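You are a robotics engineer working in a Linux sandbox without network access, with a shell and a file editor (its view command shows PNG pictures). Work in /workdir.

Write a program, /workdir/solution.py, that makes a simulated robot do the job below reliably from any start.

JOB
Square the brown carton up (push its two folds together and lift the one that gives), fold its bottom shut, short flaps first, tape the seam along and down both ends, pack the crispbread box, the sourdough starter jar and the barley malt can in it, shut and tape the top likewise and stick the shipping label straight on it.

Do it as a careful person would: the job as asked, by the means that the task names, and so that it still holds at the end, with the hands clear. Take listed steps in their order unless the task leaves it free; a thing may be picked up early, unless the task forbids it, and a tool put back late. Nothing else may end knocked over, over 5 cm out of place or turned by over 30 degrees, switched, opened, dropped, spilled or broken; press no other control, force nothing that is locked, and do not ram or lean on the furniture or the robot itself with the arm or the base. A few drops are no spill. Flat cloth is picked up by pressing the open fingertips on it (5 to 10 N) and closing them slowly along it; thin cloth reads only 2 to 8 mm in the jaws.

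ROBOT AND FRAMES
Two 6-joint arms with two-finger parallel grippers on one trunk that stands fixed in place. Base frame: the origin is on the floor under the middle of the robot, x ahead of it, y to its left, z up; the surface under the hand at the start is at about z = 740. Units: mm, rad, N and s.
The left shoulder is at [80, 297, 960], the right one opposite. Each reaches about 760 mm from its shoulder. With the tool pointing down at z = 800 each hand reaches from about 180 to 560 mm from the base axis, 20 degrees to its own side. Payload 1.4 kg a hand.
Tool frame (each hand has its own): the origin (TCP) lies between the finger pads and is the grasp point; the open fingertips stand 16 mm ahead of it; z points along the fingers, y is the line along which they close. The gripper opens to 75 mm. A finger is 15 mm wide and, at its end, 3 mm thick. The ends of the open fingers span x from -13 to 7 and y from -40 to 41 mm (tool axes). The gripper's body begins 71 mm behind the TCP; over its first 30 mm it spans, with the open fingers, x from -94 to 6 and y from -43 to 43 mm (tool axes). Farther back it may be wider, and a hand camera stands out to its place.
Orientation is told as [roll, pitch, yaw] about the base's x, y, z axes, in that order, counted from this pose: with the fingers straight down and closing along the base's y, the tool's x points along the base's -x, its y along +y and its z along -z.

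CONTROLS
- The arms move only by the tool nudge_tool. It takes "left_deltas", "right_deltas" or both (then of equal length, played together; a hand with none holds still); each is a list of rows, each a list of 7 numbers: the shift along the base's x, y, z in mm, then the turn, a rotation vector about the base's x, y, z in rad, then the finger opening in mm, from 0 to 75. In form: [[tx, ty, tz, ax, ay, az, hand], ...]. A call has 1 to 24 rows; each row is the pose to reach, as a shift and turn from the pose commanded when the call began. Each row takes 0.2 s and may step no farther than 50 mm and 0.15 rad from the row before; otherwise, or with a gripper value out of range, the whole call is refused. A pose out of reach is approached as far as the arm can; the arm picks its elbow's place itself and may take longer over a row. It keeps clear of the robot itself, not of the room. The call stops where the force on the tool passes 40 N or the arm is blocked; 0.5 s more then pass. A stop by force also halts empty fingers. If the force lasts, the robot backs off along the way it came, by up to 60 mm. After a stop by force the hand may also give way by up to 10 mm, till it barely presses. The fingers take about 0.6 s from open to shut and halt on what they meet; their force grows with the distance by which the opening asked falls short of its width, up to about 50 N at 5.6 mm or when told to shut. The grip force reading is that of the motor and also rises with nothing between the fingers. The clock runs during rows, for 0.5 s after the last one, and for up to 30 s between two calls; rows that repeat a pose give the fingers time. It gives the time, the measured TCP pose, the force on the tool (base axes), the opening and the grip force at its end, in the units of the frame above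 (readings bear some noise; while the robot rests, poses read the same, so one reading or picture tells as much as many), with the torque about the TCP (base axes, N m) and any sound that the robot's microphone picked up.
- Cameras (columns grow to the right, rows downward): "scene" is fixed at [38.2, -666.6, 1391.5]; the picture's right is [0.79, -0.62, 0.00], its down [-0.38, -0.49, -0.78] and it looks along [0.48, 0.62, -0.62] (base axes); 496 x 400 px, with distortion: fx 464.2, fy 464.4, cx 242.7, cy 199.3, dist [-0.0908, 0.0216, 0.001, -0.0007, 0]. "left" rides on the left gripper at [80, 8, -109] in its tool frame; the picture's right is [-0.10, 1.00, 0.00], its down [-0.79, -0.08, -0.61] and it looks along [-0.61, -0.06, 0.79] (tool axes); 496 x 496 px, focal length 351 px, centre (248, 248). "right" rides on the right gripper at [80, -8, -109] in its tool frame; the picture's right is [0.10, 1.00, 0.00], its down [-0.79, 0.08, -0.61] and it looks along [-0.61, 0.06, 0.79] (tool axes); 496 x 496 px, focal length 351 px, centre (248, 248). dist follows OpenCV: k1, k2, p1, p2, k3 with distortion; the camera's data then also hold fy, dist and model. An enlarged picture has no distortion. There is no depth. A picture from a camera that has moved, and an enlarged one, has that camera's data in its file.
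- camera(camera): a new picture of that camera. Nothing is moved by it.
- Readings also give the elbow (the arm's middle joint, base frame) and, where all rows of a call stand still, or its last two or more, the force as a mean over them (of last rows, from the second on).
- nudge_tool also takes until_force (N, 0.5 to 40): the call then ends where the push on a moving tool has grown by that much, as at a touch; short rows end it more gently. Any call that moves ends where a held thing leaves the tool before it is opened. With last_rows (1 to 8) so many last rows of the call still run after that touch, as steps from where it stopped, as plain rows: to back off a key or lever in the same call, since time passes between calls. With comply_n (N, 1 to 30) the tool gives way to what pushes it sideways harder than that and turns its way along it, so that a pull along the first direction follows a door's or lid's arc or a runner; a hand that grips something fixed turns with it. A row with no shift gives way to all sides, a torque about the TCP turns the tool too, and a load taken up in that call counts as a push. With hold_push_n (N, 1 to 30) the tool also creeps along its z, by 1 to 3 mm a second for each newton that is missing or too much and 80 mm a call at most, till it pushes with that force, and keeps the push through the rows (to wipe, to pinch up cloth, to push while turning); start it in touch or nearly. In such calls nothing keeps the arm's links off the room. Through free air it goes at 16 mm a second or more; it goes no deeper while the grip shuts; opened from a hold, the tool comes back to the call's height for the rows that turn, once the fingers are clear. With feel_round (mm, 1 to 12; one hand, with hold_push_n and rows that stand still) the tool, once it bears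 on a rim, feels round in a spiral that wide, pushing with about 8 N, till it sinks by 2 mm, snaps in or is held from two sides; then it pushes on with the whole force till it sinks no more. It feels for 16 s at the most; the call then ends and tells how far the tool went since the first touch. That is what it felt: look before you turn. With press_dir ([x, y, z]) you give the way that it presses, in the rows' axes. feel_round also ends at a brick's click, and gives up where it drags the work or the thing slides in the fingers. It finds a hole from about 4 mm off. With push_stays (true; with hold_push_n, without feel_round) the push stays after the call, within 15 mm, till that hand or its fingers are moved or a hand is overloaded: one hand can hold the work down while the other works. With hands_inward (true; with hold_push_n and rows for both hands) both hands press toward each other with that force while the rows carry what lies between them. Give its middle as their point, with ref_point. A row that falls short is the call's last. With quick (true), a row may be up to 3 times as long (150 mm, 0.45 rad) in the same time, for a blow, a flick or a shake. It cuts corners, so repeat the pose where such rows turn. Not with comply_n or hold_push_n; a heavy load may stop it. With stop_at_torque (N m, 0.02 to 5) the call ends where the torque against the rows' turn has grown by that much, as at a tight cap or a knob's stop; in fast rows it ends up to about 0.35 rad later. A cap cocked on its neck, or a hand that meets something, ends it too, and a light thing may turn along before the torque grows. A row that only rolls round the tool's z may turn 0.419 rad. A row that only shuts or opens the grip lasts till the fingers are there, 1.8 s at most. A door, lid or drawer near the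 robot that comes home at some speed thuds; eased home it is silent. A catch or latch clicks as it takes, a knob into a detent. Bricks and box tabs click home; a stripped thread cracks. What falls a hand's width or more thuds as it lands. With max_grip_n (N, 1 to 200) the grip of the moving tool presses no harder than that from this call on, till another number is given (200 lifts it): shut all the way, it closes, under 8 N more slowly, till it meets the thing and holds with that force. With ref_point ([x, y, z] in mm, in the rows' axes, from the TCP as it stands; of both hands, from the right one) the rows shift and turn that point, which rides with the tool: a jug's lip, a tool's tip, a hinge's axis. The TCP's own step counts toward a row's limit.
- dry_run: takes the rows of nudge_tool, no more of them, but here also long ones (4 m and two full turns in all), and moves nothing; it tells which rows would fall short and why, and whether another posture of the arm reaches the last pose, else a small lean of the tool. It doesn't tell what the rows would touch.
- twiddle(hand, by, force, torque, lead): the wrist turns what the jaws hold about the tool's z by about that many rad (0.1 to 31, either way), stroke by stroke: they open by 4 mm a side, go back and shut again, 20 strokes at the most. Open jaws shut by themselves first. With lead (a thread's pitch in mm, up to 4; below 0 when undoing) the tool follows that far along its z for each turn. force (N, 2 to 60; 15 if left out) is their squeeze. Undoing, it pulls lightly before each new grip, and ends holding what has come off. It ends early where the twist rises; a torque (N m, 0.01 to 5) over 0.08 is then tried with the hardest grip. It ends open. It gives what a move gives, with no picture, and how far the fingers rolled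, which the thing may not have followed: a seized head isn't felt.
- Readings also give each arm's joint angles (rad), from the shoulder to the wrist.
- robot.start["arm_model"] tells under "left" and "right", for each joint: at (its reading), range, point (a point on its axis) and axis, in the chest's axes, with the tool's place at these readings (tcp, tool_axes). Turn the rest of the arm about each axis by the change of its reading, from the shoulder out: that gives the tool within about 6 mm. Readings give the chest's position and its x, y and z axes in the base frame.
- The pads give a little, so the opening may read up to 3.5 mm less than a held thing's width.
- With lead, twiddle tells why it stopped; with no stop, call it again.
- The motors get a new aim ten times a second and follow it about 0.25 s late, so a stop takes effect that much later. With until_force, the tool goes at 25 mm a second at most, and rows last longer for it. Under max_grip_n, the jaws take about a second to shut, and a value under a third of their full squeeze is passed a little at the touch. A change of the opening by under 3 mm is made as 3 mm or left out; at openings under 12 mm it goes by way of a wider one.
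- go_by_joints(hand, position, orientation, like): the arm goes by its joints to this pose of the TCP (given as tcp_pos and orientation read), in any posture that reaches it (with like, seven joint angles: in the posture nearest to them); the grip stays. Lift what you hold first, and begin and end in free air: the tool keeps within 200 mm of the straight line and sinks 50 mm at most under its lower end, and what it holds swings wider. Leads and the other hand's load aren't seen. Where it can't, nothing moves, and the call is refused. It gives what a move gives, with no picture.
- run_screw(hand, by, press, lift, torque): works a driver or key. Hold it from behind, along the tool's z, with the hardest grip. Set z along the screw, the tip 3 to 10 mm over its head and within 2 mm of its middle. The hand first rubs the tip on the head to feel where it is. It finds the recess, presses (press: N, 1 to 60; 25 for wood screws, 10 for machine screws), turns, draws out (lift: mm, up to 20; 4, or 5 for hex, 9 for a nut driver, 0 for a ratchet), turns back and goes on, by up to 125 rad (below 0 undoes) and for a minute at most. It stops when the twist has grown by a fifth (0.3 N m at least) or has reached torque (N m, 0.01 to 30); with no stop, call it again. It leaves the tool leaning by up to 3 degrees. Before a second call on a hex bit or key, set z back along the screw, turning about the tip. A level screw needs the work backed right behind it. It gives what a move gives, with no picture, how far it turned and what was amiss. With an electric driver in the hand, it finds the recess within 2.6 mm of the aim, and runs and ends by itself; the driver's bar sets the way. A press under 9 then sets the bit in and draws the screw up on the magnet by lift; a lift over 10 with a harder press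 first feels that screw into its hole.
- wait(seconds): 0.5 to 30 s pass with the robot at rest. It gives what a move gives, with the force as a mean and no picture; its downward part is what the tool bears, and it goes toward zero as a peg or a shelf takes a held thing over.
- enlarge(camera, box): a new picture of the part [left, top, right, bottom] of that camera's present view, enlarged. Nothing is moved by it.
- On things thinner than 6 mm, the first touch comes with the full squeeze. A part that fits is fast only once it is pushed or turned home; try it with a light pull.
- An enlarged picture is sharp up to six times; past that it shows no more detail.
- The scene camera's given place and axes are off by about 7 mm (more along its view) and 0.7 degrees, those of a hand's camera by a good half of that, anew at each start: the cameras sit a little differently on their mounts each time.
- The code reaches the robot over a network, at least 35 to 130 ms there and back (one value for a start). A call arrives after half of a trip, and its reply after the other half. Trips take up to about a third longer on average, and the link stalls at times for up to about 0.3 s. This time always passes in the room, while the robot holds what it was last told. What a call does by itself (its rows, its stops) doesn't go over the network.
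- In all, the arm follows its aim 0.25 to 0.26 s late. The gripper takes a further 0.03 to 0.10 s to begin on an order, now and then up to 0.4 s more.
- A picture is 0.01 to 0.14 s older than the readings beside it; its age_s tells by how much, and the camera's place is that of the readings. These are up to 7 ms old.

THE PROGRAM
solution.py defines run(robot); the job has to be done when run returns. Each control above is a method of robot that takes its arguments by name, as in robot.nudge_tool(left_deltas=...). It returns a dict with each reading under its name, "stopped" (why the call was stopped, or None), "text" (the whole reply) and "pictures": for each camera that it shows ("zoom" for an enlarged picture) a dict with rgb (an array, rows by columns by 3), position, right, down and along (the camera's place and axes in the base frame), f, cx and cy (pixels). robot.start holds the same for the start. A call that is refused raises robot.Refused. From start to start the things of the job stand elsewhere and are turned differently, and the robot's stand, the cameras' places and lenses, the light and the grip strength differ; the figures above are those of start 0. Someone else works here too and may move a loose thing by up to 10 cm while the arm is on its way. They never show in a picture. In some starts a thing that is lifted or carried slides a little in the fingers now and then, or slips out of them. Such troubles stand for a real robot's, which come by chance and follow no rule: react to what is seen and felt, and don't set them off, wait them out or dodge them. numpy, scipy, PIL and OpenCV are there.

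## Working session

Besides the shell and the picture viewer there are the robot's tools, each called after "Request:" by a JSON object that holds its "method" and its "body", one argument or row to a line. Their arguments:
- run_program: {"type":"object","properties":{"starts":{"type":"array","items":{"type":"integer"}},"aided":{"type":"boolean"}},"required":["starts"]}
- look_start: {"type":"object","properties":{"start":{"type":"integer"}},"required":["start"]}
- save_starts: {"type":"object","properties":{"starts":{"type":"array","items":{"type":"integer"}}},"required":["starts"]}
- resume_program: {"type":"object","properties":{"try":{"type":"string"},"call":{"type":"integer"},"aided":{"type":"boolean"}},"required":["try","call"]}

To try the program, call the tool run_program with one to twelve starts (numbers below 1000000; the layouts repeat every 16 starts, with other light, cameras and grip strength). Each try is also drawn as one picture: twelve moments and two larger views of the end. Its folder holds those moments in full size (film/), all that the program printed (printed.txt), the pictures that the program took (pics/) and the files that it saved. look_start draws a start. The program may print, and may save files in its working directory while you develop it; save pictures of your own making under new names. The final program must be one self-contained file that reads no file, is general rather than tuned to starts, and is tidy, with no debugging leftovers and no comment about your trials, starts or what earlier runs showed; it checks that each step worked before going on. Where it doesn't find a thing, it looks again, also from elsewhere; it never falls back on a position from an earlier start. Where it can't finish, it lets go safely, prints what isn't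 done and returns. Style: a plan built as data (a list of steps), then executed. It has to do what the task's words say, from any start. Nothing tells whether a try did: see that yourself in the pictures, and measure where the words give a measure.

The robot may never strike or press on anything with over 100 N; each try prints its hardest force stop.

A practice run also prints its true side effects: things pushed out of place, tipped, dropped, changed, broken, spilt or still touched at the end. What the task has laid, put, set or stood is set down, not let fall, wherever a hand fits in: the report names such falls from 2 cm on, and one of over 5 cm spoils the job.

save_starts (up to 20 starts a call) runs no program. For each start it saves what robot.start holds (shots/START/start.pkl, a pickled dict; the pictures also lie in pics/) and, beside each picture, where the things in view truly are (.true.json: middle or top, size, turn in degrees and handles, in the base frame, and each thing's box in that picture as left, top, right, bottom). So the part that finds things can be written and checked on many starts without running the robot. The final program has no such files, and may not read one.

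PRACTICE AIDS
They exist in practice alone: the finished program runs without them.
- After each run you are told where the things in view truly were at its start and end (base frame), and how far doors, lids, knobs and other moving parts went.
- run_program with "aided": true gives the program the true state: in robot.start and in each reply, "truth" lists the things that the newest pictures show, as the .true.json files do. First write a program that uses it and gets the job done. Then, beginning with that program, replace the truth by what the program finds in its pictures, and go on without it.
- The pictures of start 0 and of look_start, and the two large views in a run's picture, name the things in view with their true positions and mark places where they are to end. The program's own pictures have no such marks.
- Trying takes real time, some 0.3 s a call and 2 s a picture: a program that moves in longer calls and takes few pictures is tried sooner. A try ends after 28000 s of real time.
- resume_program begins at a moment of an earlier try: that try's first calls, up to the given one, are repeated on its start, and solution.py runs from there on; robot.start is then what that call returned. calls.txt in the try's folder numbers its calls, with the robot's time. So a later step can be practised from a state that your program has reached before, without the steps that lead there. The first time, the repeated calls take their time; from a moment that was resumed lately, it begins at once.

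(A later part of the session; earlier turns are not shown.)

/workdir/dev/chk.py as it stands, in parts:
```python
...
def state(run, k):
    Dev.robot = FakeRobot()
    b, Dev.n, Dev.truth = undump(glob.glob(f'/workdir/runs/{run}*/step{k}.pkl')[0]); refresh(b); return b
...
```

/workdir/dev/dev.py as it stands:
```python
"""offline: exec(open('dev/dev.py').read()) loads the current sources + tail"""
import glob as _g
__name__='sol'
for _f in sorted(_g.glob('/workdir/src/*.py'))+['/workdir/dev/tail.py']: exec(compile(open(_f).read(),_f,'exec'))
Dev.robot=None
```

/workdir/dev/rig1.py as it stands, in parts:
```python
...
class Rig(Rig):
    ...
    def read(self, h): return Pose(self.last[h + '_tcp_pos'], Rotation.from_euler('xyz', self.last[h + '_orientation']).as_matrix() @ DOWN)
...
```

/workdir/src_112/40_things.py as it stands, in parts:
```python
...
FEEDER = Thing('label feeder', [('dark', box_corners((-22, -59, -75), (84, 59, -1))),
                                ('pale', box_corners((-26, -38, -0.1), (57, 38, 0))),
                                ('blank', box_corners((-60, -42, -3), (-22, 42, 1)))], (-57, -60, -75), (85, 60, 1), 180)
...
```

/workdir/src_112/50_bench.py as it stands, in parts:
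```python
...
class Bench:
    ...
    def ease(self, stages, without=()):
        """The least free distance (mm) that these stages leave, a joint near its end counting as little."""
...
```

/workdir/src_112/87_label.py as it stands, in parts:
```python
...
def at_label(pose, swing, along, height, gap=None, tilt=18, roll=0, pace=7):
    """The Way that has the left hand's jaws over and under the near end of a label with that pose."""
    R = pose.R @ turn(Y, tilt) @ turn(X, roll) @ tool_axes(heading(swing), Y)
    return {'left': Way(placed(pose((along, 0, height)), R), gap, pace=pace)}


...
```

View /workdir/tmp/a.png

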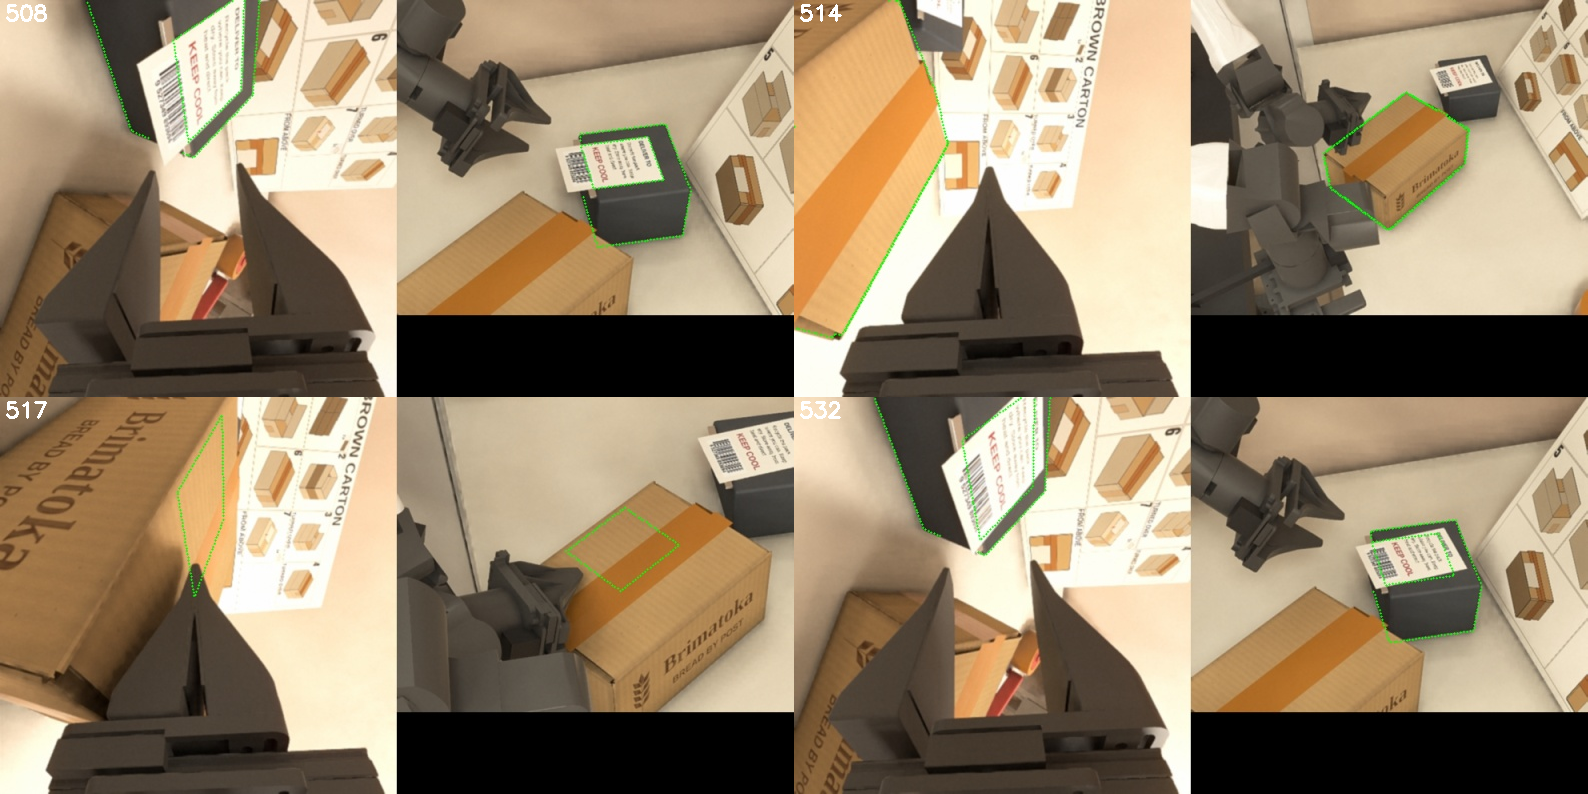

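```bash
cd /workdir; for d in runs/112_* runs/107_* runs/10[0-5]_* runs/09[0-9]_*; do f=$d/log.txt; [ -f $f ] || continue; awk -v d=$d '/== step 21/{s=1} s&&/see label feeder \[/{n=3; printf "%s %s %s %s yaw %s\n", d,$5,$6,$7,$9; next} n>0&&/ l tip/{n--; if(n>0) print "     ", $0} /missed the label/&&/TROUBLE/{print "     MISSED"}' $f; done | cut -c1-130 | head -150
```

```text
runs/112_start112 [592.4 365.5 815.0] yaw -11.9
      [519]  l tip=[552.9 374.0 826.4] e=[1.5 -0.2 4.3] eR=[0.2 -0.6 0.1] F=[-3.5 0.3 3.7] gap=39.8
      [520]  l tip=[552.1 373.8 823.3] e=[0.8 -0.4 1.3] eR=[0.1 -0.3 0.3] F=[-5.4 -1.5 5.6] gap=0.2
runs/112_start114 [558.5 319.4 815.0] yaw 29.2
      [592]  l tip=[522.0 299.3 821.2] e=[0.2 0.2 -0.2] eR=[0.4 -0.1 0.2] F=[-3.5 0.5 3.6] gap=39.9
      [593]  l tip=[522.6 298.8 821.8] e=[0.8 -0.2 0.4] eR=[0.4 -0.1 0.1] F=[-3.7 -2.8 3.6] gap=0.0
runs/112_start115 [680.9 291.0 815.0] yaw 6.3
      [491]  l tip=[641.9 283.9 827.1] e=[2.7 -2.3 5.5] eR=[-0.4 -1.1 -0.5] F=[-5.2 -0.4 3.5] gap=39.8
      [492]  l tip=[640.4 284.0 821.1] e=[1.2 -2.2 -0.2] eR=[-0.1 0.2 -0.7] F=[-6.3 -1.0 3.8] gap=0.2
runs/112_start116 [521.1 344.7 815.0] yaw -0.1
      [524]  l tip=[482.1 343.9 828.1] e=[2.9 -0.7 4.5] eR=[0.2 -1.0 -0.5] F=[-2.6 -0.9 3.7] gap=40.0
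      [525]  l tip=[481.1 343.9 825.3] e=[2.0 -0.8 1.8] eR=[0.1 -0.4 -0.4] F=[-3.1 0.5 3.0] gap=0.4
runs/112_start117 [494.1 416.4 815.0] yaw 23.3
      [523]  l tip=[458.6 398.7 826.6] e=[3.0 -1.1 3.1] eR=[-0.1 -0.7 -0.0] F=[-2.7 -0.8 3.0] gap=40.0
      [524]  l tip=[460.4 399.1 827.6] e=[4.7 -0.6 4.0] eR=[0.6 -0.7 -0.5] F=[-2.2 -1.1 2.6] gap=0.4
runs/112_start118 [527.9 295.0 815.0] yaw -0.2
      [513]  l tip=[488.8 292.5 823.8] e=[2.8 -2.5 0.3] eR=[-0.1 -0.7 -0.3] F=[-3.1 -1.3 2.7] gap=39.8
      [514]  l tip=[489.7 292.6 824.9] e=[3.7 -2.4 1.3] eR=[0.1 -0.9 -0.4] F=[-3.9 -0.4 2.7] gap=0.2
runs/112_start119 [621.0 209.5 815.0] yaw -3.8
      [509]  l tip=[579.3 211.7 827.1] e=[0.1 -0.5 1.9] eR=[-0.1 -0.6 -0.0] F=[-4.6 0.1 1.0] gap=39.8
      [510]  l tip=[582.7 209.8 830.2] e=[3.6 -2.3 5.1] eR=[0.2 -0.6 -0.8] F=[-3.2 -0.2 1.7] gap=0.0
     MISSED
runs/112_start119 [620.5 208.9 815.0] yaw -3.1
      [533]  l tip=[578.5 210.6 828.5] e=[-0.0 -0.5 3.4] eR=[-0.2 -0.5 -0.1] F=[-4.2 -0.3 2.6] gap=39.5
      [534]  l tip=[577.6 210.5 825.3] e=[-0.9 -0.7 0.3] eR=[-0.1 0.0 -0.1] F=[-4.5 -0.9 2.1] gap=0.0
     MISSED
runs/112_start119 [621.0 209.9 815.0] yaw -3.2
      [562]  l tip=[336.9 288.3 1021.8] e=[-1.4 -1.3 0.8] eR=[0.1 -0.0 0.4] F=[0.5 0.0 -2.4] gap=39.5
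      [564]  l tip=[579.9 210.3 828.7] e=[0.9 -1.8 3.6] eR=[-0.0 -0.6 -0.3] F=[-4.9 -0.7 2.5] gap=39.5
     MISSED
runs/112_start124 [580.0 315.6 815.0] yaw -4.3
      [540]  l tip=[539.6 320.6 826.5] e=[1.4 1.7 3.6] eR=[-0.1 -0.6 0.5] F=[-3.5 0.5 3.7] gap=39.8
      [541]  l tip=[539.2 320.4 824.4] e=[1.0 1.5 1.6] eR=[0.0 -0.4 0.4] F=[-3.4 2.0 3.5] gap=0.2
runs/112_start125 [489.0 365.0 815.0] yaw -29.0
      [566]  l tip=[453.4 386.6 819.9] e=[1.1 1.2 -1.4] eR=[0.2 0.3 0.5] F=[-1.8 1.3 4.6] gap=39.8
      [567]  l tip=[455.5 387.7 824.5] e=[3.1 2.3 3.0] eR=[0.7 -1.1 0.5] F=[-2.3 0.5 4.1] gap=0.0
runs/107_start101 [496.0 415.2 815.0] yaw 22.8
      [527]  l tip=[460.1 399.1 827.5] e=[2.6 0.2 3.9] eR=[-0.4 -1.1 -0.1] F=[-2.3 -1.2 3.9] gap=39.8
      [528]  l tip=[461.3 399.1 827.5] e=[3.9 0.2 4.0] eR=[-0.1 -0.9 -0.3] F=[-3.2 -1.5 4.9] gap=0.0
runs/107_start104 [499.7 472.2 815.0] yaw 32.6
      [555]  l tip=[465.7 449.2 826.5] e=[1.3 -0.3 3.7] eR=[0.1 -0.5 -0.1] F=[-2.9 -1.5 4.4] gap=39.7
      [556]  l tip=[465.9 448.5 825.4] e=[1.5 -0.9 2.7] eR=[0.2 -0.3 -0.4] F=[-2.7 -1.5 3.8] gap=0.3
runs/107_start105 [570.5 345.0 815.0] yaw 0.2
      [557]  l tip=[530.8 345.9 827.1] e=[2.2 1.0 4.2] eR=[0.1 -0.9 0.2] F=[-2.3 1.2 3.8] gap=39.8
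      [558]  l tip=[530.4 345.7 824.9] e=[1.9 0.8 2.2] eR=[0.2 -0.4 0.3] F=[-3.4 0.7 5.7] gap=0.0
runs/107_start106 [619.0 385.4 815.0] yaw 1.6
      [546]  l tip=[579.3 384.1 827.2] e=[2.2 -0.1 5.0] eR=[-0.2 -0.8 0.1] F=[-4.6 1.0 4.1] gap=39.8
      [547]  l tip=[578.8 383.5 824.7] e=[1.8 -0.7 2.6] eR=[0.0 -0.2 0.1] F=[-4.6 0.8 3.1] gap=0.2
runs/107_start108 [579.6 317.1 815.0] yaw -4.4
      [579]  l tip=[539.4 321.9 826.8] e=[1.5 1.4 4.0] eR=[-0.0 -0.6 0.2] F=[-4.1 1.5 4.0] gap=39.8
      [580]  l tip=[539.0 321.8 824.1] e=[1.2 1.3 1.4] eR=[-0.2 -0.1 0.4] F=[-4.0 0.7 3.8] gap=0.2
runs/107_start110 [610.1 328.2 815.0] yaw -7.3
      [556]  l tip=[569.5 336.0 825.6] e=[1.0 2.4 3.4] eR=[0.2 -0.8 0.4] F=[-4.2 0.8 3.1] gap=40.0
      [557]  l tip=[569.0 336.1 823.5] e=[0.5 2.4 1.5] eR=[0.2 -0.2 0.5] F=[-2.8 0.8 2.8] gap=0.0
runs/107_start111 [551.1 444.5 815.0] yaw -9.7
      [511]  l tip=[512.1 452.3 824.7] e=[2.3 0.7 2.6] eR=[0.4 -0.7 0.0] F=[-2.6 -1.0 2.5] gap=39.7
      [512]  l tip=[511.9 452.5 822.6] e=[2.1 0.8 0.5] eR=[0.3 -0.5 0.2] F=[-5.3 -0.8 3.7] gap=0.3
runs/107_start97 [572.5 382.2 815.0] yaw 15.6
      [513]  l tip=[534.0 369.8 826.3] e=[1.9 -1.2 3.4] eR=[0.4 -0.8 -0.0] F=[-3.2 -1.0 2.6] gap=39.9
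      [514]  l tip=[533.8 370.0 823.6] e=[1.7 -0.9 0.9] eR=[0.2 -0.2 -0.3] F=[-5.6 -1.2 3.4] gap=0.3
runs/107_start98 [556.3 317.4 815.0] yaw 29.1
      [613]  l tip=[520.4 297.3 824.6] e=[0.7 0.3 3.1] eR=[0.0 -0.4 0.3] F=[-4.1 0.8 3.5] gap=39.7
      [614]  l tip=[520.1 296.8 821.7] e=[0.5 -0.1 0.4] eR=[0.2 0.3 -0.0] F=[-3.4 -0.9 3.6] gap=0.0
runs/102_start43 [524.4 392.6 815.0] yaw -22.4
      [617]  l tip=[485.7 408.7 818.9] e=[0.1 0.2 0.3] eR=[0.2 0.1 -0.1] F=[-2.2 0.5 3.8] gap=40.0
      [618]  l tip=[486.4 410.0 817.9] e=[0.7 1.4 -0.8] eR=[0.1 0.1 0.3] F=[-3.5 -0.2 2.3] gap=0.0
runs/102_start43 [524.6 392.7 815.0] yaw -22.5
      [657]  l tip=[484.9 408.5 818.4] e=[-0.9 -0.2 -0.3] eR=[-0.1 -0.1 -0.2] F=[-2.4 0.2 4.4] gap=40.0
      [658]  l tip=[485.7 410.1 818.3] e=[-0.1 1.3 -0.4] eR=[-0.2 -0.1 0.3] F=[-3.3 0.7 2.4] gap=0.0
runs/105_start42 [617.0 384.3 815.0] yaw 0.8
      [587]  l tip=[576.0 383.3 826.4] e=[0.9 -0.4 4.2] eR=[0.1 -0.8 0.0] F=[-3.7 0.6 3.7] gap=39.5
      [588]  l tip=[575.0 382.6 822.2] e=[0.1 -1.1 0.2] eR=[-0.0 0.2 0.1] F=[-3.6 1.2 2.2] gap=0.0
     MISSED
     MISSED
     MISSED
     MISSED
```

```bash
cd /workdir; grep -n "FEEDER" -A6 src/40_things.py | head -40; cat src/50_bench.py
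```

```text
87:FEEDER = Thing('label feeder', [('dark', box_corners((-22, -59, -75), (84, 59, -1))),
88-                                ('pale', box_corners((-26, -38, -0.1), (57, 38, 0))),
89-                                ('blank', box_corners((-60, -42, -3), (-22, 42, 1)))], (-57, -60, -75), (85, 60, 1), 180)
90-
91-LONG, WIDE, CARD, FLAP = 220.0, 150.0, 3.5, 75.0
92-LONG_WALL, SHORT_WALL = 50.7, 47.0
93-BOTTOM, TOP = 0, 1


# ---------------------------------------------------------------- the work bench

LOOKOUT = {hand: Pose((330, 290 * SIDE[hand], 1035), down(-3 * SIDE[hand], 20)) for hand in HANDS}
# Postures (x, y, z, yaw, lean, side, as for the left hand) from which the cameras show the arms' errors.
POSTURES = ((400, 150, 1020, -25, 16, 0), (430, 140, 900, -85, 5, 0), (440, 170, 930, 20, 5, -40),
            (330, 110, 880, -35, 35, 0), (470, 150, 900, -110, -5, 25))


def mirrored(x, y, z, yaw, lean, side):
    return {hand: Pose((x, y * s, z), down(yaw * s, lean, side * s)) for hand, s in SIDE.items()}


def best_fit(fits):
    return max(filter(None, fits), key=lambda fit: fit.match, default=None)


def fullest_fit(fits):
    """Of poses of one shape, the one with the most outline borne out: one that hides much of it matches cheaply."""
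    return max(filter(None, fits), key=lambda fit: fit.support * fit.match ** 0.3, default=None)


class Bench:
    """What is known of the table and the things on it, with the means to look at them and to get about."""

    def __init__(self, robot):
        self.arms, self.things = Arms(robot), {}
        self.eyes = Eyes(self.arms, self.things)
        self.edge = self.ends = self.site = self.flat_site = None
        self.held, self.homes, self.lost, self.packed, self.awkward = {}, {}, {}, set(), set()
        self.sights, self.landings = [], []

    @property
    def carton(self):
        return self.things['carton']

    @property
    def free(self):
        return [hand for hand in HANDS if hand not in self.held]

    def put(self, thing):
        self.things[thing.name] = thing
        return thing

    def hold(self, hand, thing, pose):
        """The hand has the thing at about that pose in tool axes, centred and squared by the jaws."""
        self.things.pop(thing.name, None)
        if not thing.round_one:
            across = pose.R[:, 1] * np.sign(pose.R[1, 1])
            pose = Pose(R=from_rotvec(np.cross(across, Y))) * pose
        pose = pose.shifted(-pose(thing.grip_y * Y)[1] * Y)
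        middle = pose(20 * X if thing.name == GUN.name else 0 * X)
        if hand not in self.held:
            self.arms.goal[hand] = Way(self.arms.aim(hand), None, -thing.weight * Z, middle)
        self.held[hand] = thing.moved(pose)
        self.arms.load[hand] = Load(thing.weight, middle, np.column_stack([pose(thing.balls[:, :3]), thing.balls[:, 3]]))

    def release(self, hand, pose=None):
        thing, way, load = self.held.pop(hand), self.arms.goal[hand], self.arms.load[hand]
        self.arms.goal[hand] = Way(way.pose, None, way.force + load.weight * Z, load.middle)
        self.arms.load[hand] = Load()
        if pose is not None:
            self.put(thing.moved(pose))

    def grips(self, hand, thing):
        return abs(self.arms.opening(hand) + 1.5 - thing.width) < 7

    def check_grip(self, hand):
        if not self.grips(hand, self.held[hand]):
            raise Trouble(f'the {self.held[hand].name} has left the fingers')

    def look_in_hand(self, hand, cameras):
        """Measures how the held thing lies between the jaws."""
        self.check_grip(hand)
        thing, tool = self.held[hand], self.arms.pose(hand)
        views = self.views(thing.between(tool), cameras)
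        guesses = [thing.moved(Pose(R=turn(Y, angle)) * thing.pose).between(tool) for angle in (0, 10, -10, 20, -20)]
        found = fullest_fit(self.eyes.fit(guess, views, (16, 12, 8, 5, 3, 2), learn=False) for guess in guesses)
        if found:
            found = self.eyes.fit(found, views, (5, 3, 2), learn=False) or found
            self.hold(hand, thing, tool.inv() * found.pose)
        return self.held[hand]

    def lift(self, hand, height):
        """Takes up the weight, and then raises the hand briskly: a loaded arm that creeps would count as blocked."""
        pose = self.arms.aim(hand)
        for rise in (1, height):
            self.arms.run({hand: Way(pose.shifted(rise * Z), pace=height / 3)})

    def blocks(self, without=()):
        """The table, what stands beside and behind it, and the things on it."""
        if self.ends is None:
            room = (((150, -900, 0), (1200, 900, 830)), ((0, 450, 0), (1200, 900, 2000)),
                    ((0, -900, 0), (1200, -450, 920)), ((620, -900, 0), (1200, 900, 1200)))
            return [block(Pose(), *corners) for corners in room]
        right, left = self.ends
        room = (((self.edge - 10, -900, 0), (1200, 900, TABLE - 10)), ((0, left + 110, 0), (1200, 1200, 2000)),
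                ((0, -1200, 0), (1200, right - 100, 910)))
        leaflet = block(Pose((max(630, self.edge + 370), 0, TABLE), turn(Y, 26)), (0, -270, -100), (300, 380, 320))
        return [block(Pose(), *corners) for corners in room] + [leaflet] + \
            [part for name, thing in self.things.items() if name not in without for part in thing.blocks()]

    def ease(self, stages, without=()):
        """The least free distance (mm) that these stages leave, a joint near its end counting as little."""
        router, in_joints, in_room = Router(self.arms, self.blocks(without)), 60.0, 60.0
        for stage in stages:
            joints = {hand: joints_for(hand, way.pose)[0] for hand, way in stage.items()}
            for hand, q in joints.items():
                room, idle = self.arms.room(hand, stage[hand].pose), OTHER[hand]
                others = [joints.get(idle)]
                if idle in self.held and idle not in stage:
                    others = [joints_for(idle, pose)[0] for pose in (self.arms.aim(idle), self.arms.sent[idle])]
                in_joints = min(in_joints, 150 * room - 5)
                if room > 0:
                    in_room = min(in_room, *[router.clearance(hand, q, other, stage[hand].gap) for other in others])
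        return float(min(in_joints, in_room, in_joints + in_room - 15))

    def go(self, targets, pace=45.0):
        """Brings hands through free air to their targets, each a pose or a Way. Fingers shut first and open last."""
        arms = self.arms
        arms.regain()
        ways = {hand: target if isinstance(target, Way) else Way(target) for hand, target in targets.items()}
        for idle in set(HANDS) - set(ways) - set(self.held):
            joints = {hand: joints_for(hand, ways.get(hand, arms.goal[hand]).pose)[0] for hand in HANDS}
            if not arms.goal[idle].force.any() and Router(arms, []).between(joints) < 22:
                ways[idle] = Way(HOME[idle])
        arms.trim.update({hand: np.zeros(6) for hand in ways})
        shutting = {hand: Way(arms.aim(hand), way.gap, rest=2) for hand, way in ways.items()
                    if way.gap is not None and way.gap < arms.gap[hand] - 3}
        if shutting:
            arms.run(shutting)
        stages = Router(arms, self.blocks()).stages({hand: way.pose for hand, way in ways.items()}, pace)
        arms.run(*stages, {hand: Way(way.pose, way.gap, rest=1) for hand, way in ways.items()})

    def watching(self, hands, point, distance):
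        """A free stage in which the hands' cameras have a point well in view."""
        def choices(hand):
            for rise, swing in itertools.product((50, 40, 62), (20, 0, 40, -20, -40)):
                yaw = bearing(point - FOOT[hand]) - swing * SIDE[hand]
                R = down(yaw, 70 - rise)
                eye = point + distance * (sin(rise) * Z - cos(rise) * heading(yaw))
                yield Way(Pose(eye - R @ vec(80, 0, -109), R), 75)

        best = [sorted(choices(hand), key=lambda way: -min(30.0, self.ease([{hand: way}])))[:6] for hand in hands]
        return max((dict(zip(hands, ways)) for ways in itertools.product(*best)),
                   key=lambda stage: min(30.0, self.ease([stage])))

    def views(self, thing, hands):
        views = [self.eyes.hand_view(hand) for hand in hands]
        return views + [self.eyes.scene_view(thing.pose.p, 150 + thing.girth / 2.5)]

    def patches(self, thing, views):
        taken = [other.block() for name, other in self.things.items() if name != thing.name]
        return self.eyes.patches(thing, views, taken + [block(Pose(), (0, -900, 0), (self.edge + 10, 900, 1000))])

    def find(self, thing, views):
        """The thing wherever on the table these views show it, or None."""
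        quarters = np.array_split(np.arange(0, thing.period or 1, 7.5) - thing.period / 2, thing.period // 90 or 1)
        best = None
        for patch in self.patches(thing, views):
            guesses = [self.eyes.search(patch, views[:7], min(100.0, thing.girth / 7), turns, 9) for turns in quarters]
            best = fullest_fit([best] + [self.eyes.fit(guess, views, (20, 14, 10, 7, 5, 3, 2), learn=False) for guess in guesses])
            if best and best.match > 0.65:
                break
        return best

    def locate(self, thing, views):
        """The thing where it was expected or near there, or None."""
        found = self.eyes.fit(thing, views, learn=False)
        if found is None or found.match < 0.65:
            turns = np.arange(-40, 41, 8) if thing.period else [0]
            other = self.eyes.fit(self.eyes.search(thing, views, 126, turns, 9), views, learn=False)
            if other and (found is None or other.match > found.match + 0.05):
                found = other
        return found

    def measure(self, thing, views, rivals=None):
        """Locates a thing and learns from it. Where it fits poorly, its rivals are tried too."""
        found = self.locate(thing, views)
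        if rivals and (found is None or found.match < 0.85):
            other = best_fit(self.locate(rival, views) for rival in rivals(found or thing))
            if other and (found is None or other.match > found.match + 0.05):
                found = other
        return found and self.eyes.fit(found, views, (3, 2))

    def overviews(self):
        """Views of the whole table, from one place after another."""
        for poses in (LOOKOUT, mirrored(*POSTURES[0]), HOME):
            self.go({hand: Way(poses[hand], 75) for hand in self.free})
            yield [self.eyes.hand_view(hand) for hand in self.free] + [self.eyes.scene_view(vec(480, 0, TABLE), 1100)]

    def look(self, thing, hands=HANDS, rivals=None):
        """Measures a thing from where the hands are; if that fails, they look from elsewhere and come back."""
        stations = {hand: self.arms.goal[hand] for hand in self.free}
        for went, views in enumerate(itertools.chain([self.views(thing, hands)], self.overviews())):
            found = self.measure(thing, views, rivals) or self.find(thing, views)
            if found:
                self.sights = views
                self.put(found)
                if went and found.pose.gap_to(thing.pose)[0] < 15:
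                    self.go(stations)
                return found
        raise Trouble(f'the {thing.name} is not to be seen')

    def inspect(self, expected=None):
        """The free hands stand back and measure the carton, in whatever state it is."""
        carton = self.put(expected or self.carton)
        self.go(self.watching(self.free, carton.pose.p, 330))
        return self.look(carton, self.free, lambda found: found.rivals() + self.landings)

    def retrieve(self, name):
        """Looks for a thing that has slipped from the fingers, however it has come to lie."""
        for views in self.overviews():
            found = best_fit(self.find(resting, views) for resting in RESTINGS[name])
            if found:
                return self.put(found)
        return None


def calibrate(bench, views):
    """Finds the flat carton, and from it the errors of the arms and cameras."""
    arms, eyes, reaches = bench.arms, bench.eyes, (35, 25, 18, 12, 8, 5, 3, 2, 2)
    slots = np.array([(-35, side * y, 4.5) for side in (1, -1) for y in range(60, 120, 5)])
    for guess in list(eyes.patches(Carton().posed(), views[:5], [])):
        arms.errors, arms.doubt = first_errors()
        carton = eyes.fit(eyes.search(guess, views[2:5], 96, np.arange(0, 180, 6), 12), views, reaches)
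        if carton and carton.match > 0.65:
            poses = [carton.pose.turned(Z, angle) for angle in (0, 180)]
            carton = carton.posed(min(poses, key=lambda pose: np.nanmean(eyes.shade(views, pose(slots), 'light'))))
            arms.errors, arms.doubt = first_errors()
            return eyes.fit(carton, views, reaches) or carton
    raise Trouble('the flat carton is not to be seen')


def survey(bench):
    """Finds everything on the table, and the errors of the arms and cameras."""
    eyes, views = bench.eyes, []
    bench.things.clear()
    bench.ends = None
    for poses in (LOOKOUT, HOME, *[mirrored(*posture) for posture in POSTURES]):
        bench.go({hand: Way(pose, 75) for hand, pose in poses.items()})
        views += [eyes.hand_view(hand) for hand in HANDS]
        if poses is HOME:
            views.append(eyes.scene_view(vec(480, 0, TABLE), 1100))
    bench.go(HOME)
    bench.put(calibrate(bench, views))
    lines = np.array([[(x, y, TABLE) for y in range(-400, 400, 10)] for x in range(170, 420, 5)])
    light = np.array([eyes.shade([view], lines, 'light') for view in views])
    steps = np.nanmean(np.abs(light[:, 2:] - light[:, :-2]).clip(0, 0.1), (0, 2))
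    bench.edge = float(lines[1 + np.nanargmax(steps), 0, 0])
    for thing in (GUN, FEEDER, *GOODS):
        found = bench.find(thing, views)
        for patch in list(bench.patches(thing, views))[:2]:
            if found is None:
                hand = 'left' if patch.pose.p[1] > 0 else 'right'
                bench.go(bench.watching([hand], patch.pose.p, 300))
                found = bench.find(thing, bench.views(patch, [hand]) + views)
        if found is None:
            raise Trouble(f'the {thing.name} is not to be seen')
        views.append(eyes.scene_view(found.pose.p, 150 + thing.girth / 4))
        bench.put(eyes.fit(found, views, (5, 3, 2)) or found)
    sides = np.concatenate([thing.footprint()[:, 1] for thing in bench.things.values()])
    bench.ends = sides.min(), sides.max()
    bench.site = vec(max(450.0, bench.edge + 95), 0, TABLE)
    bench.homes[GUN.name] = bench.things[GUN.name].pose
```

```bash
cd /workdir; cat dev/chk.py | head -60; cat > tmp/l1.py <<'E'
exec(open('/workdir/dev/chk.py').read())
b = state('112_start119', 21)
b = b[0] if isinstance(b, tuple) else b
f = b.things[FEEDER.name]
def pinch(feeder, roll, swing, tilt):
    stations = ((-80, 55, 40), (-76, 4 + tilt / 6, 40), (-42, 4 + tilt / 6, 40), (-36, 25, 0), (-22, 100, 0))
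    return [at_label(feeder.pose, swing, *station, tilt, roll, 10) for station in stations]
for roll in (0, -12, -24, 12):
    for swing in (15, 0, -15, -30, -45):
        print(roll, swing, [round(b.ease(pinch(f, roll, swing, t), [f.name])) for t in (10, 14, 18, 22, 26, 30, 36)])
E
python3 tmp/l1.py
```

```text
"""offline helpers: fake bench and stage checks"""
exec(open('/workdir/dev/dev.py').read())
class FakeRobot:
    start = pickle.load(open('/workdir/shots/4/start.pkl', 'rb'))
def fake(edge=300):
    b = Bench(FakeRobot()); b.edge = edge; b.ends = (-450, 450); b.site = vec(450, 0, TABLE); return b
def upside(psi, x=450, y=0, flaps=None):
    c = Carton().posed(Pose((x, y, 866), turn(Z, psi) @ np.column_stack([X, -Z, Y])), 90)
    if flaps is not None: c.flaps[BOTTOM] = flaps
    return c
def upright(psi, x=450, y=0, flaps=None):
    c = Carton(); c.flaps[BOTTOM] = 90
    if flaps is not None: c.flaps[TOP] = flaps
    return c.posed(Pose((x, y, 794), turn(Z, psi) @ np.column_stack([X, Z, -Y])), 90)
def parts(b, hand, way, carton=None, other=None):
    q, room = joints_for(hand, way.pose); gap = way.gap if way.gap is not None else b.arms.gap[hand]
    on = b.arms.on_tool(hand, gap); m, r = arm_balls(hand, q, on); n = len(on)
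    keep = np.ones(len(r), bool); keep[[0, 1, 6, 7]] = False
    c = min(off_block(m[keep], r[keep], *k) for k in carton.blocks()) if carton else 99
    room_b = min(off_block(m, r, *k) for k in b.blocks(['carton']))
    body = min(min(off_block(m[:n], r[:n], *k) for k in BODY), off_balls(m[:n], r[:n], m[n:n + 7], r[n:n + 7]))
    arm = 99 if other is None else off_balls(m, r, *arm_balls(OTHER[hand], joints_for(OTHER[hand], other.pose)[0], b.arms.on_tool(OTHER[hand], other.gap or 0)))
    return room, c, room_b, body, arm, q
def check(b, stages, cartons=None):
    last = {}
    for i, s in enumerate(stages):
        last.update(s); c = cartons[i] if isinstance(cartons, list) else cartons; out = []
        for h, w in s.items():
            p = parts(b, h, w, c, last.get(OTHER[h])); out.append('%s %s room %.2f box %.0f env %.0f body %.0f arm %.0f' % (h[0], w.pose(TIP).round().astype(int), *p[:5]))
        print(i, ' | '.join(out))
def scores(b, hand, poses, carton, gap=0, blocks=None):
    """vectorised: room, box, env, body for many poses"""
    qr = [joints_for(hand, p) for p in poses]; q = np.array([a for a, _ in qr]); room = np.array([r for _, r in qr])
    on = b.arms.on_tool(hand, gap); m, r = arm_balls(hand, q, on); n = len(on)
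    keep = np.ones(len(r), bool); keep[[0, 6]] = False
    box = np.min([off_block(m[:, keep], r[keep], *k) for k in carton.blocks()], 0) if carton else 99 + 0 * room
    env = np.min([off_block(m, r, *k) for k in b.blocks(['carton'])], 0)
    body = np.minimum(np.min([off_block(m[:, :n], r[:n], *k) for k in BODY], 0), off_balls(m[:, :n], r[:n], m[:, n:n + 7], r[n:n + 7]))
    return np.column_stack([room, box, env, body])
def best_axes(b, hand, stations, grid, gap=0, local=TIP, top=5, wb=3.0):
    """stations: (point, rotation applied to R0, carton)"""
    Rs = [down(*g) for g in grid]; S = None
    for point, Q, c in stations:
        s = scores(b, hand, [placed(point, Q @ R, local) for R in Rs], c, gap); S = s if S is None else np.minimum(S, s)
    val = np.min([S[:, 0] * 100, S[:, 1] * wb + 10, S[:, 2], S[:, 3] - 10], 0)
    return [(round(val[i]), tuple(grid[i]), S[i].round(2).tolist()) for i in np.argsort(-val)[:top]]
def state(run, k):
    Dev.robot = FakeRobot()
    b, Dev.n, Dev.truth = undump(glob.glob(f'/workdir/runs/{run}*/step{k}.pkl')[0]); refresh(b); return b
def cmd_sep(b, stages):
    """separation of the arms at the commanded poses"""
    last = {}; out = []
    for s in stages:
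        last.update(s)
        if len(last) < 2: continue
        B = []
        for h in HANDS:
            w = last[h]; q = b.arms.command_for(h, b.arms.joints(h, w.pose)[0], w, np.zeros(6)); B += list(arm_balls(h, q, b.arms.on_tool(h, w.gap or 0)))
        out.append(int(off_balls(*B)))
    return out
0 15 [-21, -19, -20, -20, -16, -19, -15]
0 0 [-43, -21, -14, -13, -14, -13, -10]
0 -15 [-31, -8, 13, 14, 13, 13, 14]
0 -30 [-27, -6, 12, 12, 12, 12, 12]
0 -45 [-22, -1, 0, 0, 0, 0, 0]
-12 15 [-20, -20, -20, -19, -13, -13, -9]
-12 0 [-40, -18, -18, -12, -13, -7, 0]
-12 -15 [-40, -21, 0, 8, 7, 8, 13]
-12 -30 [-51, -32, -13, 9, 13, 13, 13]
-12 -45 [-69, -51, -34, -14, 1, 1, 1]
-24 15 [-20, -18, -13, -12, -10, -8, -3]
-24 0 [-36, -13, -12, -6, -4, 0, 6]
-24 -15 [-46, -26, -15, 4, 6, 10, 14]
-24 -30 [-75, -57, -39, -18, 4, 19, 19]
-24 -45 [-97, -83, -69, -52, -33, -15, 8]
12 15 [-44, -23, -21, -17, -20, -20, -16]
12 0 [-47, -23, -14, -13, -8, -5, -3]
12 -15 [-19, 4, 12, 15, 18, 21, 20]
12 -30 [7, 17, 17, 17, 17, 18, 18]
12 -45 [5, 4, 3, 2, 1, 0, -1]
```

```bash
cd /workdir; ls -d runs/113*; grep -E '^\[[0-9]+\] l ' runs/113*/log.txt | cut -c1-200; for s in 113 114; do echo == $s; sed -n '/== step 4/,/== step 5/p' runs/112_start$s/log.txt | grep -E '^\[[0-9]+\] (l |see)|TROUBLE|==' | cut -c1-200; done
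```

```text
runs/113_start114
[105] l [427.7 148.8 825.2] Fy 0.8 r [431.1 -117.3 824.8] Fy -0.8 | on [-132.0 -35.3 6.8] [134.1 -31.9 6.4] fold 88 ex[   0 -100    0] ey[100   0   0]
[107] l [425.9 133.0 822.9] Fy 1.8 r [429.3 -102.3 822.1] Fy -3.0 | on [-116.1 -37.1 4.6] [119.2 -33.7 3.8] fold 88 ex[   0 -100    0] ey[100   0   0]
[109] l [430.2 130.1 823.5] Fy 6.8 r [434.1 -99.1 823.3] Fy -9.1 | on [-114.1 -36.6 5.2] [115.0 -35.0 5.0] fold 87 ex[   1 -100    0] ey[100   1   0]
[111] l [430.7 130.7 822.7] Fy 6.7 r [434.5 -99.9 822.8] Fy -8.1 | on [-114.5 -36.2 4.3] [116.1 -34.6 4.4] fold 86 ex[   1 -100    0] ey[100   1   0]
[113] l [436.8 133.1 840.6] Fy 3.8 r [436.3 -98.1 840.3] Fy -3.3 | on [-114.6 -38.0 5.6] [116.6 -33.8 5.7] fold 86 ex[  -2 -100    0] ey[ 99  -2 -11]
[115] l [432.4 131.3 851.1] Fy 3.5 r [431.9 -96.9 850.2] Fy -4.6 | on [-113.1 -36.4 4.9] [115.0 -34.6 4.3] fold 86 ex[  -1 -100    0] ey[ 98  -1 -18]
[117] l [436.6 131.6 865.7] Fy 3.8 r [434.5 -96.5 864.7] Fy -4.1 | on [-113.5 -38.1 5.2] [114.6 -35.2 5.0] fold 85 ex[  -2 -100    0] ey[ 96  -2 -27]
[119] l [436.5 132.4 877.7] Fy 3.4 r [436.7 -95.8 879.9] Fy -4.5 | on [-113.1 -37.3 4.3] [115.0 -35.6 5.2] fold 85 ex[  -1 -100    1] ey[ 93  -1 -37]
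[121] l [437.4 131.9 893.9] Fy 4.1 r [435.6 -96.1 892.9] Fy -5.3 | on [-113.9 -38.1 5.7] [114.1 -36.8 5.0] fold 85 ex[  -1 -100    0] ey[ 87  -1 -49]
[123] l [434.8 131.6 906.3] Fy 4.8 r [433.6 -96.4 905.4] Fy -5.2 | on [-113.4 -38.7 5.5] [114.6 -36.8 5.4] fold 85 ex[  -1 -100    0] ey[ 80  -1 -60]
[125] l [437.4 131.4 921.7] Fy 4.5 r [435.3 -96.8 920.6] Fy -5.0 | on [-113.1 -39.3 6.5] [115.1 -37.5 5.9] fold 85 ex[  -1 -100    0] ey[ 63  -1 -77]
[127] l [436.6 132.0 934.2] Fy 3.3 r [436.3 -96.2 934.8] Fy -3.6 | on [-112.7 -46.7 10.0] [115.5 -44.8 7.5] fold 85 ex[   1 -100    1] ey[-39  -1 -92]
[129] l [433.2 131.2 940.9] Fy 4.4 r [432.6 -95.9 941.3] Fy -4.3 | on [-112.1 -44.5 12.3] [114.9 -42.7 7.3] fold 79 ex[   2 -100    1] ey[  -4   -1 -100]
[131] l [432.4 131.4 941.1] Fy 3.2 r [431.8 -95.9 941.4] Fy -4.7 | on [-112.3 -44.6 11.9] [114.9 -42.7 6.8] fold 79 ex[   2 -100    1] ey[  -1   -1 -100]
[133] l [432.5 131.4 941.2] Fy 3.6 r [431.9 -95.8 941.5] Fy -3.9 | on [-112.3 -44.7 12.0] [114.9 -42.8 6.9] fold 79 ex[   2 -100    1] ey[  -1   -1 -100]
== 113
== step 4 after call 82 clock 160.3 real 314 stand the carton bottom up
[83] l [367.7 154.2 982.1] Fy -0.8 r [380.8 -25.0 966.3] Fy 2.8 | on [-49.5 -61.0 163.5] [128.1 -33.7 147.7] fold 85 ex[  -8 -100    0] ey[100  -8   0]
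[84] l [402.4 247.8 834.6] Fy 1.4 r [379.8 -45.3 834.4] Fy 0.0 | on [-145.5 -33.9 16.0] [148.5 -33.1 15.8] fold 85 ex[  -8 -100    0] ey[100  -8   0]
[87] see carton [424.0 98.8 818.2] yaw -94.1 fold 84 flaps [[0, 0, 0, 0], [0, 0, 0, 0]] | err [-0.6 -1.2 -0.4] 0.5deg fold 85  m=0.91 moved 0
[88] l [400.5 200.2 939.8] Fy 1.3 r [389.7 -0.8 942.7] Fy -3.1 | on [-67.8 -39.2 67.5] [123.4 -32.2 5.0] fold 57 ex[  3 -95  32] ey[ 93  -9 -35]
[89] l [451.8 114.0 949.5] Fy 2.0 r [448.6 -86.7 945.1] Fy -1.9 | on [-65.1 -42.6 65.9] [129.2 -55.0 16.9] fold 54 ex[ 17 -97  15] ey[ 84   6 -54]
[90] l [460.0 129.8 906.7] Fy -0.5 r [459.4 -128.3 905.8] Fy 0.5 | on [-100.7 -17.1 92.6] [152.5 -66.8 91.6] fold 69 ex[ 19 -98   0] ey[98 19  0]
[91] l [461.4 146.5 908.6] Fy -0.7 r [461.7 -147.1 911.0] Fy 0.3 | on [-116.9 -12.5 94.5] [171.4 -68.1 96.8] fold 69 ex[ 19 -98   0] ey[98 19  0]
[92] l [389.3 70.1 1031.7] Fy 3.5 r [386.1 -107.1 1023.8] Fy -0.3 | on [-55.6 -97.8 217.5] [117.7 -134.7 209.6] fold 69 ex[ 19 -98   0] ey[98 19  0]
[93] l [382.4 53.4 1029.0] Fy 1.8 r [391.4 -100.9 1011.3] Fy 0.3 | on [-40.6 -107.8 214.8] [112.7 -128.3 197.2] fold 69 ex[ 19 -98   0] ey[98 19  0]
[96] see carton [495.7 33.0 813.6] yaw -78.7 fold 69 flaps [[0, 0, 0, 0], [0, 0, 0, 0]] | err [-0.3 -1.1 -0.6] 0.3deg fold 69  m=0.87 moved 74
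TROUBLE 4 Trouble('the carton has not gone over') tumble:1840 < traced:2761
== recover after call 96
[104] see carton [495.3 33.1 813.7] yaw -78.8 fold 69 flaps [[0, 0, 0, 0], [0, 0, 0, 0]] | err [-0.6 -1.0 -0.5] 0.2deg fold 69  m=0.88 moved 0
== step 3 after call 104 clock 209.0 real 395 square the carton up
TROUBLE 3 Trouble('the right hand cannot reach [514. -96. 954.]') stages:661 < go:1348 < approach:1669 < square_up:1765
== recover after call 105
[113] see carton [495.0 32.9 813.8] yaw -79.0 fold 70 flaps [[0, 0, 0, 0], [0, 0, 0, 0]] | err [-1.0 -1.3 -0.3] 0.0deg fold 69  m=0.87 moved 0
== step 2 after call 113 clock 220.1 real 415 lay the carton ready
[117] see carton [494.9 32.9 813.8] yaw -79.0 fold 70 flaps [[0, 0, 0, 0], [0, 0, 0, 0]] | err [-1.0 -1.3 -0.3] 0.0deg fold 69  m=0.87 moved 0
== step 3 after call 117 clock 222.2 real 422 square the carton up
TROUBLE 3 Trouble('the right hand cannot reach [513. -96. 954.]') stages:661 < go:1348 < approach:1669 < square_up:1765
== recover after call 118
[126] see carton [495.0 32.9 813.7] yaw -79.0 fold 69 flaps [[0, 0, 0, 0], [0, 0, 0, 0]] | err [-0.9 -1.3 -0.4] 0.1deg fold 69  m=0.87 moved 0
== step 2 after call 126 clock 233.2 real 439 lay the carton ready
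[130] see carton [494.9 32.9 813.7] yaw -79.0 fold 69 flaps [[0, 0, 0, 0], [0, 0, 0, 0]] | err [-1.0 -1.2 -0.4] 0.1deg fold 69  m=0.88 moved 0
== step 3 after call 130 clock 235.3 real 445 square the carton up
TROUBLE 3 Trouble('the right hand cannot reach [514. -96. 954.]') stages:661 < go:1348 < approach:1669 < square_up:1765
== step 99 after call 131 clock 237.5 real 447 END FAILED
== 114
== step 4 after call 99 clock 184.5 real 387 stand the carton bottom up
[100] l [402.9 100.9 982.0] Fy -2.0 r [399.1 -76.6 964.1] Fy 1.6 | on [-84.0 -60.1 163.7] [93.5 -63.9 145.8] fold 88 ex[   0 -100    0] ey[100   0   0]
[101] l [428.6 165.0 834.6] Fy -0.2 r [430.1 -130.3 834.5] Fy 0.0 | on [-148.1 -34.4 16.3] [147.1 -32.9 16.2] fold 88 ex[   0 -100    0] ey[100   0   0]
[104] see carton [462.4 17.2 818.5] yaw -89.6 fold 88 flaps [[0, 0, 0, 0], [0, 0, 0, 0]] | err [-0.6 0.3 0.1] 0.4deg fold 88  m=0.88 moved 0
[105] l [431.5 120.0 942.3] Fy 2.2 r [431.7 -83.4 942.7] Fy -1.3 | on [-73.9 -41.7 69.8] [119.7 -37.6 7.8] fold 61 ex[ 10 -95  29] ey[ 93  -2 -37]
[106] l [455.8 94.6 926.3] Fy 1.9 r [457.3 -100.5 922.0] Fy -0.9 | on [-64.7 -43.1 60.3] [123.0 -42.2 7.0] fold 53 ex[  9 -97  24] ey[ 95   1 -32]
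[107] l [462.4 149.4 910.0] Fy -1.1 r [462.3 -147.8 911.3] Fy 1.8 | on [-123.1 -15.8 94.9] [173.6 -33.7 96.2] fold 72 ex[   6 -100    0] ey[100   6   0]
[108] l [390.5 68.6 1031.3] Fy 3.0 r [386.4 -108.2 1022.8] Fy -2.2 | on [-46.8 -92.5 216.3] [129.5 -107.1 207.8] fold 72 ex[   6 -100    0] ey[100   6   0]
[109] l [382.4 52.1 1028.7] Fy 3.8 r [391.3 -101.7 1008.9] Fy -0.7 | on [-30.7 -101.5 213.6] [123.4 -101.9 193.8] fold 72 ex[   6 -100    0] ey[100   6   0]
[112] see carton [484.9 28.5 814.7] yaw -86.5 fold 72 flaps [[0, 0, 0, 0], [0, 0, 0, 0]] | err [-0.7 1.0 -0.4] 0.1deg fold 72  m=0.93 moved 66
TROUBLE 4 Trouble('the carton has not gone over') tumble:1840 < traced:2761
== recover after call 112
[120] see carton [484.4 27.7 814.6] yaw -86.2 fold 72 flaps [[0, 0, 0, 0], [0, 0, 0, 0]] | err [-1.2 0.2 -0.4] 0.4deg fold 72  m=0.88 moved 1
== step 3 after call 120 clock 228.4 real 459 square the carton up
[126] see carton [484.6 27.4 814.7] yaw -86.2 fold 72 flaps [[0, 0, 0, 0], [0, 0, 0, 0]] | err [-1.0 -0.1 -0.4] 0.4deg fold 72  m=0.97 moved 0
[135] see carton [478.8 36.3 818.5] yaw -86.5 fold 92 flaps [[0, 0, 0, 0], [0, 0, 0, 0]] | err [-1.4 -0.1 0.2] 0.0deg fold 92  m=0.91 moved 13
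== step 4 after call 135 clock 265.0 real 525 stand the carton bottom up
[136] l [424.6 117.1 985.1] Fy -0.3 r [423.9 -55.6 963.9] Fy 2.4 | on [-83.9 -50.6 166.8] [88.5 -61.7 145.6] fold 92 ex[   6 -100    0] ey[100   6   0]
[137] l [437.8 182.4 834.5] Fy -0.2 r [453.6 -112.5 834.5] Fy -0.1 | on [-148.3 -33.5 16.2] [147.0 -35.4 16.2] fold 92 ex[   6 -100    0] ey[100   6   0]
[140] see carton [478.9 36.5 818.4] yaw -86.8 fold 92 flaps [[0, 0, 0, 0], [0, 0, 0, 0]] | err [-1.3 0.2 0.2] 0.2deg fold 92  m=0.90 moved 0
[141] l [444.6 134.2 942.7] Fy 0.3 r [454.4 -62.5 943.3] Fy -1.3 | on [-67.4 -42.3 65.7] [119.5 -39.4 3.8] fold 55 ex[ 16 -94  30] ey[ 92   3 -39]
[142] l [455.8 95.0 931.4] Fy 1.7 r [457.8 -99.2 928.1] Fy -0.1 | on [-63.1 -50.6 62.0] [123.0 -45.7 6.7] fold 54 ex[  8 -96  26] ey[ 95  -1 -31]
[143] l [462.7 148.8 911.4] Fy -0.4 r [462.0 -147.5 909.0] Fy 0.2 | on [-115.9 -28.7 96.0] [180.4 -26.5 93.5] fold 73 ex[  -1 -100    0] ey[100  -1   0]
[144] l [385.6 104.6 1022.5] Fy 0.8 r [389.6 -72.7 1031.4] Fy -2.5 | on [-71.0 -105.4 207.1] [106.3 -99.6 216.0] fold 73 ex[  -1 -100    0] ey[100  -1   0]
[145] l [389.4 98.8 1009.3] Fy 0.6 r [381.9 -55.4 1029.3] Fy -3.9 | on [-65.2 -101.5 193.9] [89.1 -107.4 213.9] fold 73 ex[  -1 -100    0] ey[100  -1   0]
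[148] see carton [488.2 22.1 818.1] yaw -90.6 fold 84 flaps [[0, 0, 0, 0], [0, 0, 0, 0]] | err [-2.1 -10.4 2.6] 0.0deg fold 73  m=0.48 moved 62
TROUBLE 4 Trouble('the carton has not gone over') tumble:1840 < traced:2761
== recover after call 148
[156] see carton [488.9 32.7 815.3] yaw -90.2 fold 73 flaps [[0, 0, 0, 0], [0, 0, 0, 0]] | err [-1.3 0.2 -0.1] 0.4deg fold 73  m=0.87 moved 11
== step 3 after call 156 clock 307.4 real 590 square the carton up
[161] see carton [489.1 32.0 815.3] yaw -90.1 fold 73 flaps [[0, 0, 0, 0], [0, 0, 0, 0]] | err [-1.1 -0.6 -0.2] 0.5deg fold 73  m=0.97 moved 1
[170] see carton [484.4 38.2 818.4] yaw -90.8 fold 93 flaps [[0, 0, 0, 0], [0, 0, 0, 0]] | err [-1.6 0.6 0.1] 0.3deg fold 93  m=0.89 moved 14
== step 4 after call 170 clock 341.2 real 642 stand the carton bottom up
[171] l [430.1 119.7 983.7] Fy -2.0 r [428.8 -52.5 964.8] Fy 1.1 | on [-80.9 -57.4 165.4] [91.3 -55.4 146.5] fold 93 ex[  -2 -100    0] ey[100  -2   0]
[172] l [454.2 187.0 835.1] Fy -0.4 r [449.1 -109.4 833.4] Fy 1.0 | on [-148.7 -34.8 16.8] [147.7 -33.9 15.1] fold 93 ex[  -2 -100    0] ey[100  -2   0]
[175] see carton [484.4 38.0 818.4] yaw -90.9 fold 93 flaps [[0, 0, 0, 0], [0, 0, 0, 0]] | err [-1.5 0.4 0.1] 0.3deg fold 93  m=0.90 moved 0
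[176] l [460.1 152.6 934.0] Fy 4.4 r [455.5 -74.5 934.7] Fy -5.2 | on [-112.8 -49.8 1.5] [114.2 -46.4 7.9] fold 92 ex[  -4 -100    3] ey[-37  -1 -93]
[177] l [460.8 112.6 919.6] Fy 5.9 r [459.4 -114.7 921.3] Fy -4.8 | on [-113.0 -45.4 1.7] [114.2 -42.5 9.5] fold 92 ex[  -4 -100    2] ey[  -5   -2 -100]
[178] l [463.2 151.6 910.5] Fy -0.1 r [461.8 -150.4 907.1] Fy 1.5 | on [-154.1 -44.5 1.7] [147.7 -41.1 12.5] fold 93 ex[  -4 -100    0] ey[   0    0 -100]
[179] l [385.5 105.1 1022.2] Fy 1.6 r [390.9 -70.6 1032.6] Fy -3.1 | on [-104.6 -156.2 -74.0] [70.7 -166.6 -61.5] fold 93 ex[  -4 -100    0] ey[   0    0 -100]
[180] l [390.0 98.8 1009.4] Fy 0.2 r [382.4 -55.1 1029.9] Fy -2.7 | on [-98.4 -143.4 -69.3] [55.7 -163.9 -70.7] fold 93 ex[  -4 -100    0] ey[   0    0 -100]
[183] see carton [454.4 -2.7 865.7] yaw -92.1 fold 93 flaps [[0, 0, 0, 0], [0, 0, 0, 0]] | err [-0.9 -0.3 -0.3] 0.1deg fold 93  m=0.71 moved 3
== step 5 after call 183 clock 370.4 real 689 fold the short bottom flaps
```

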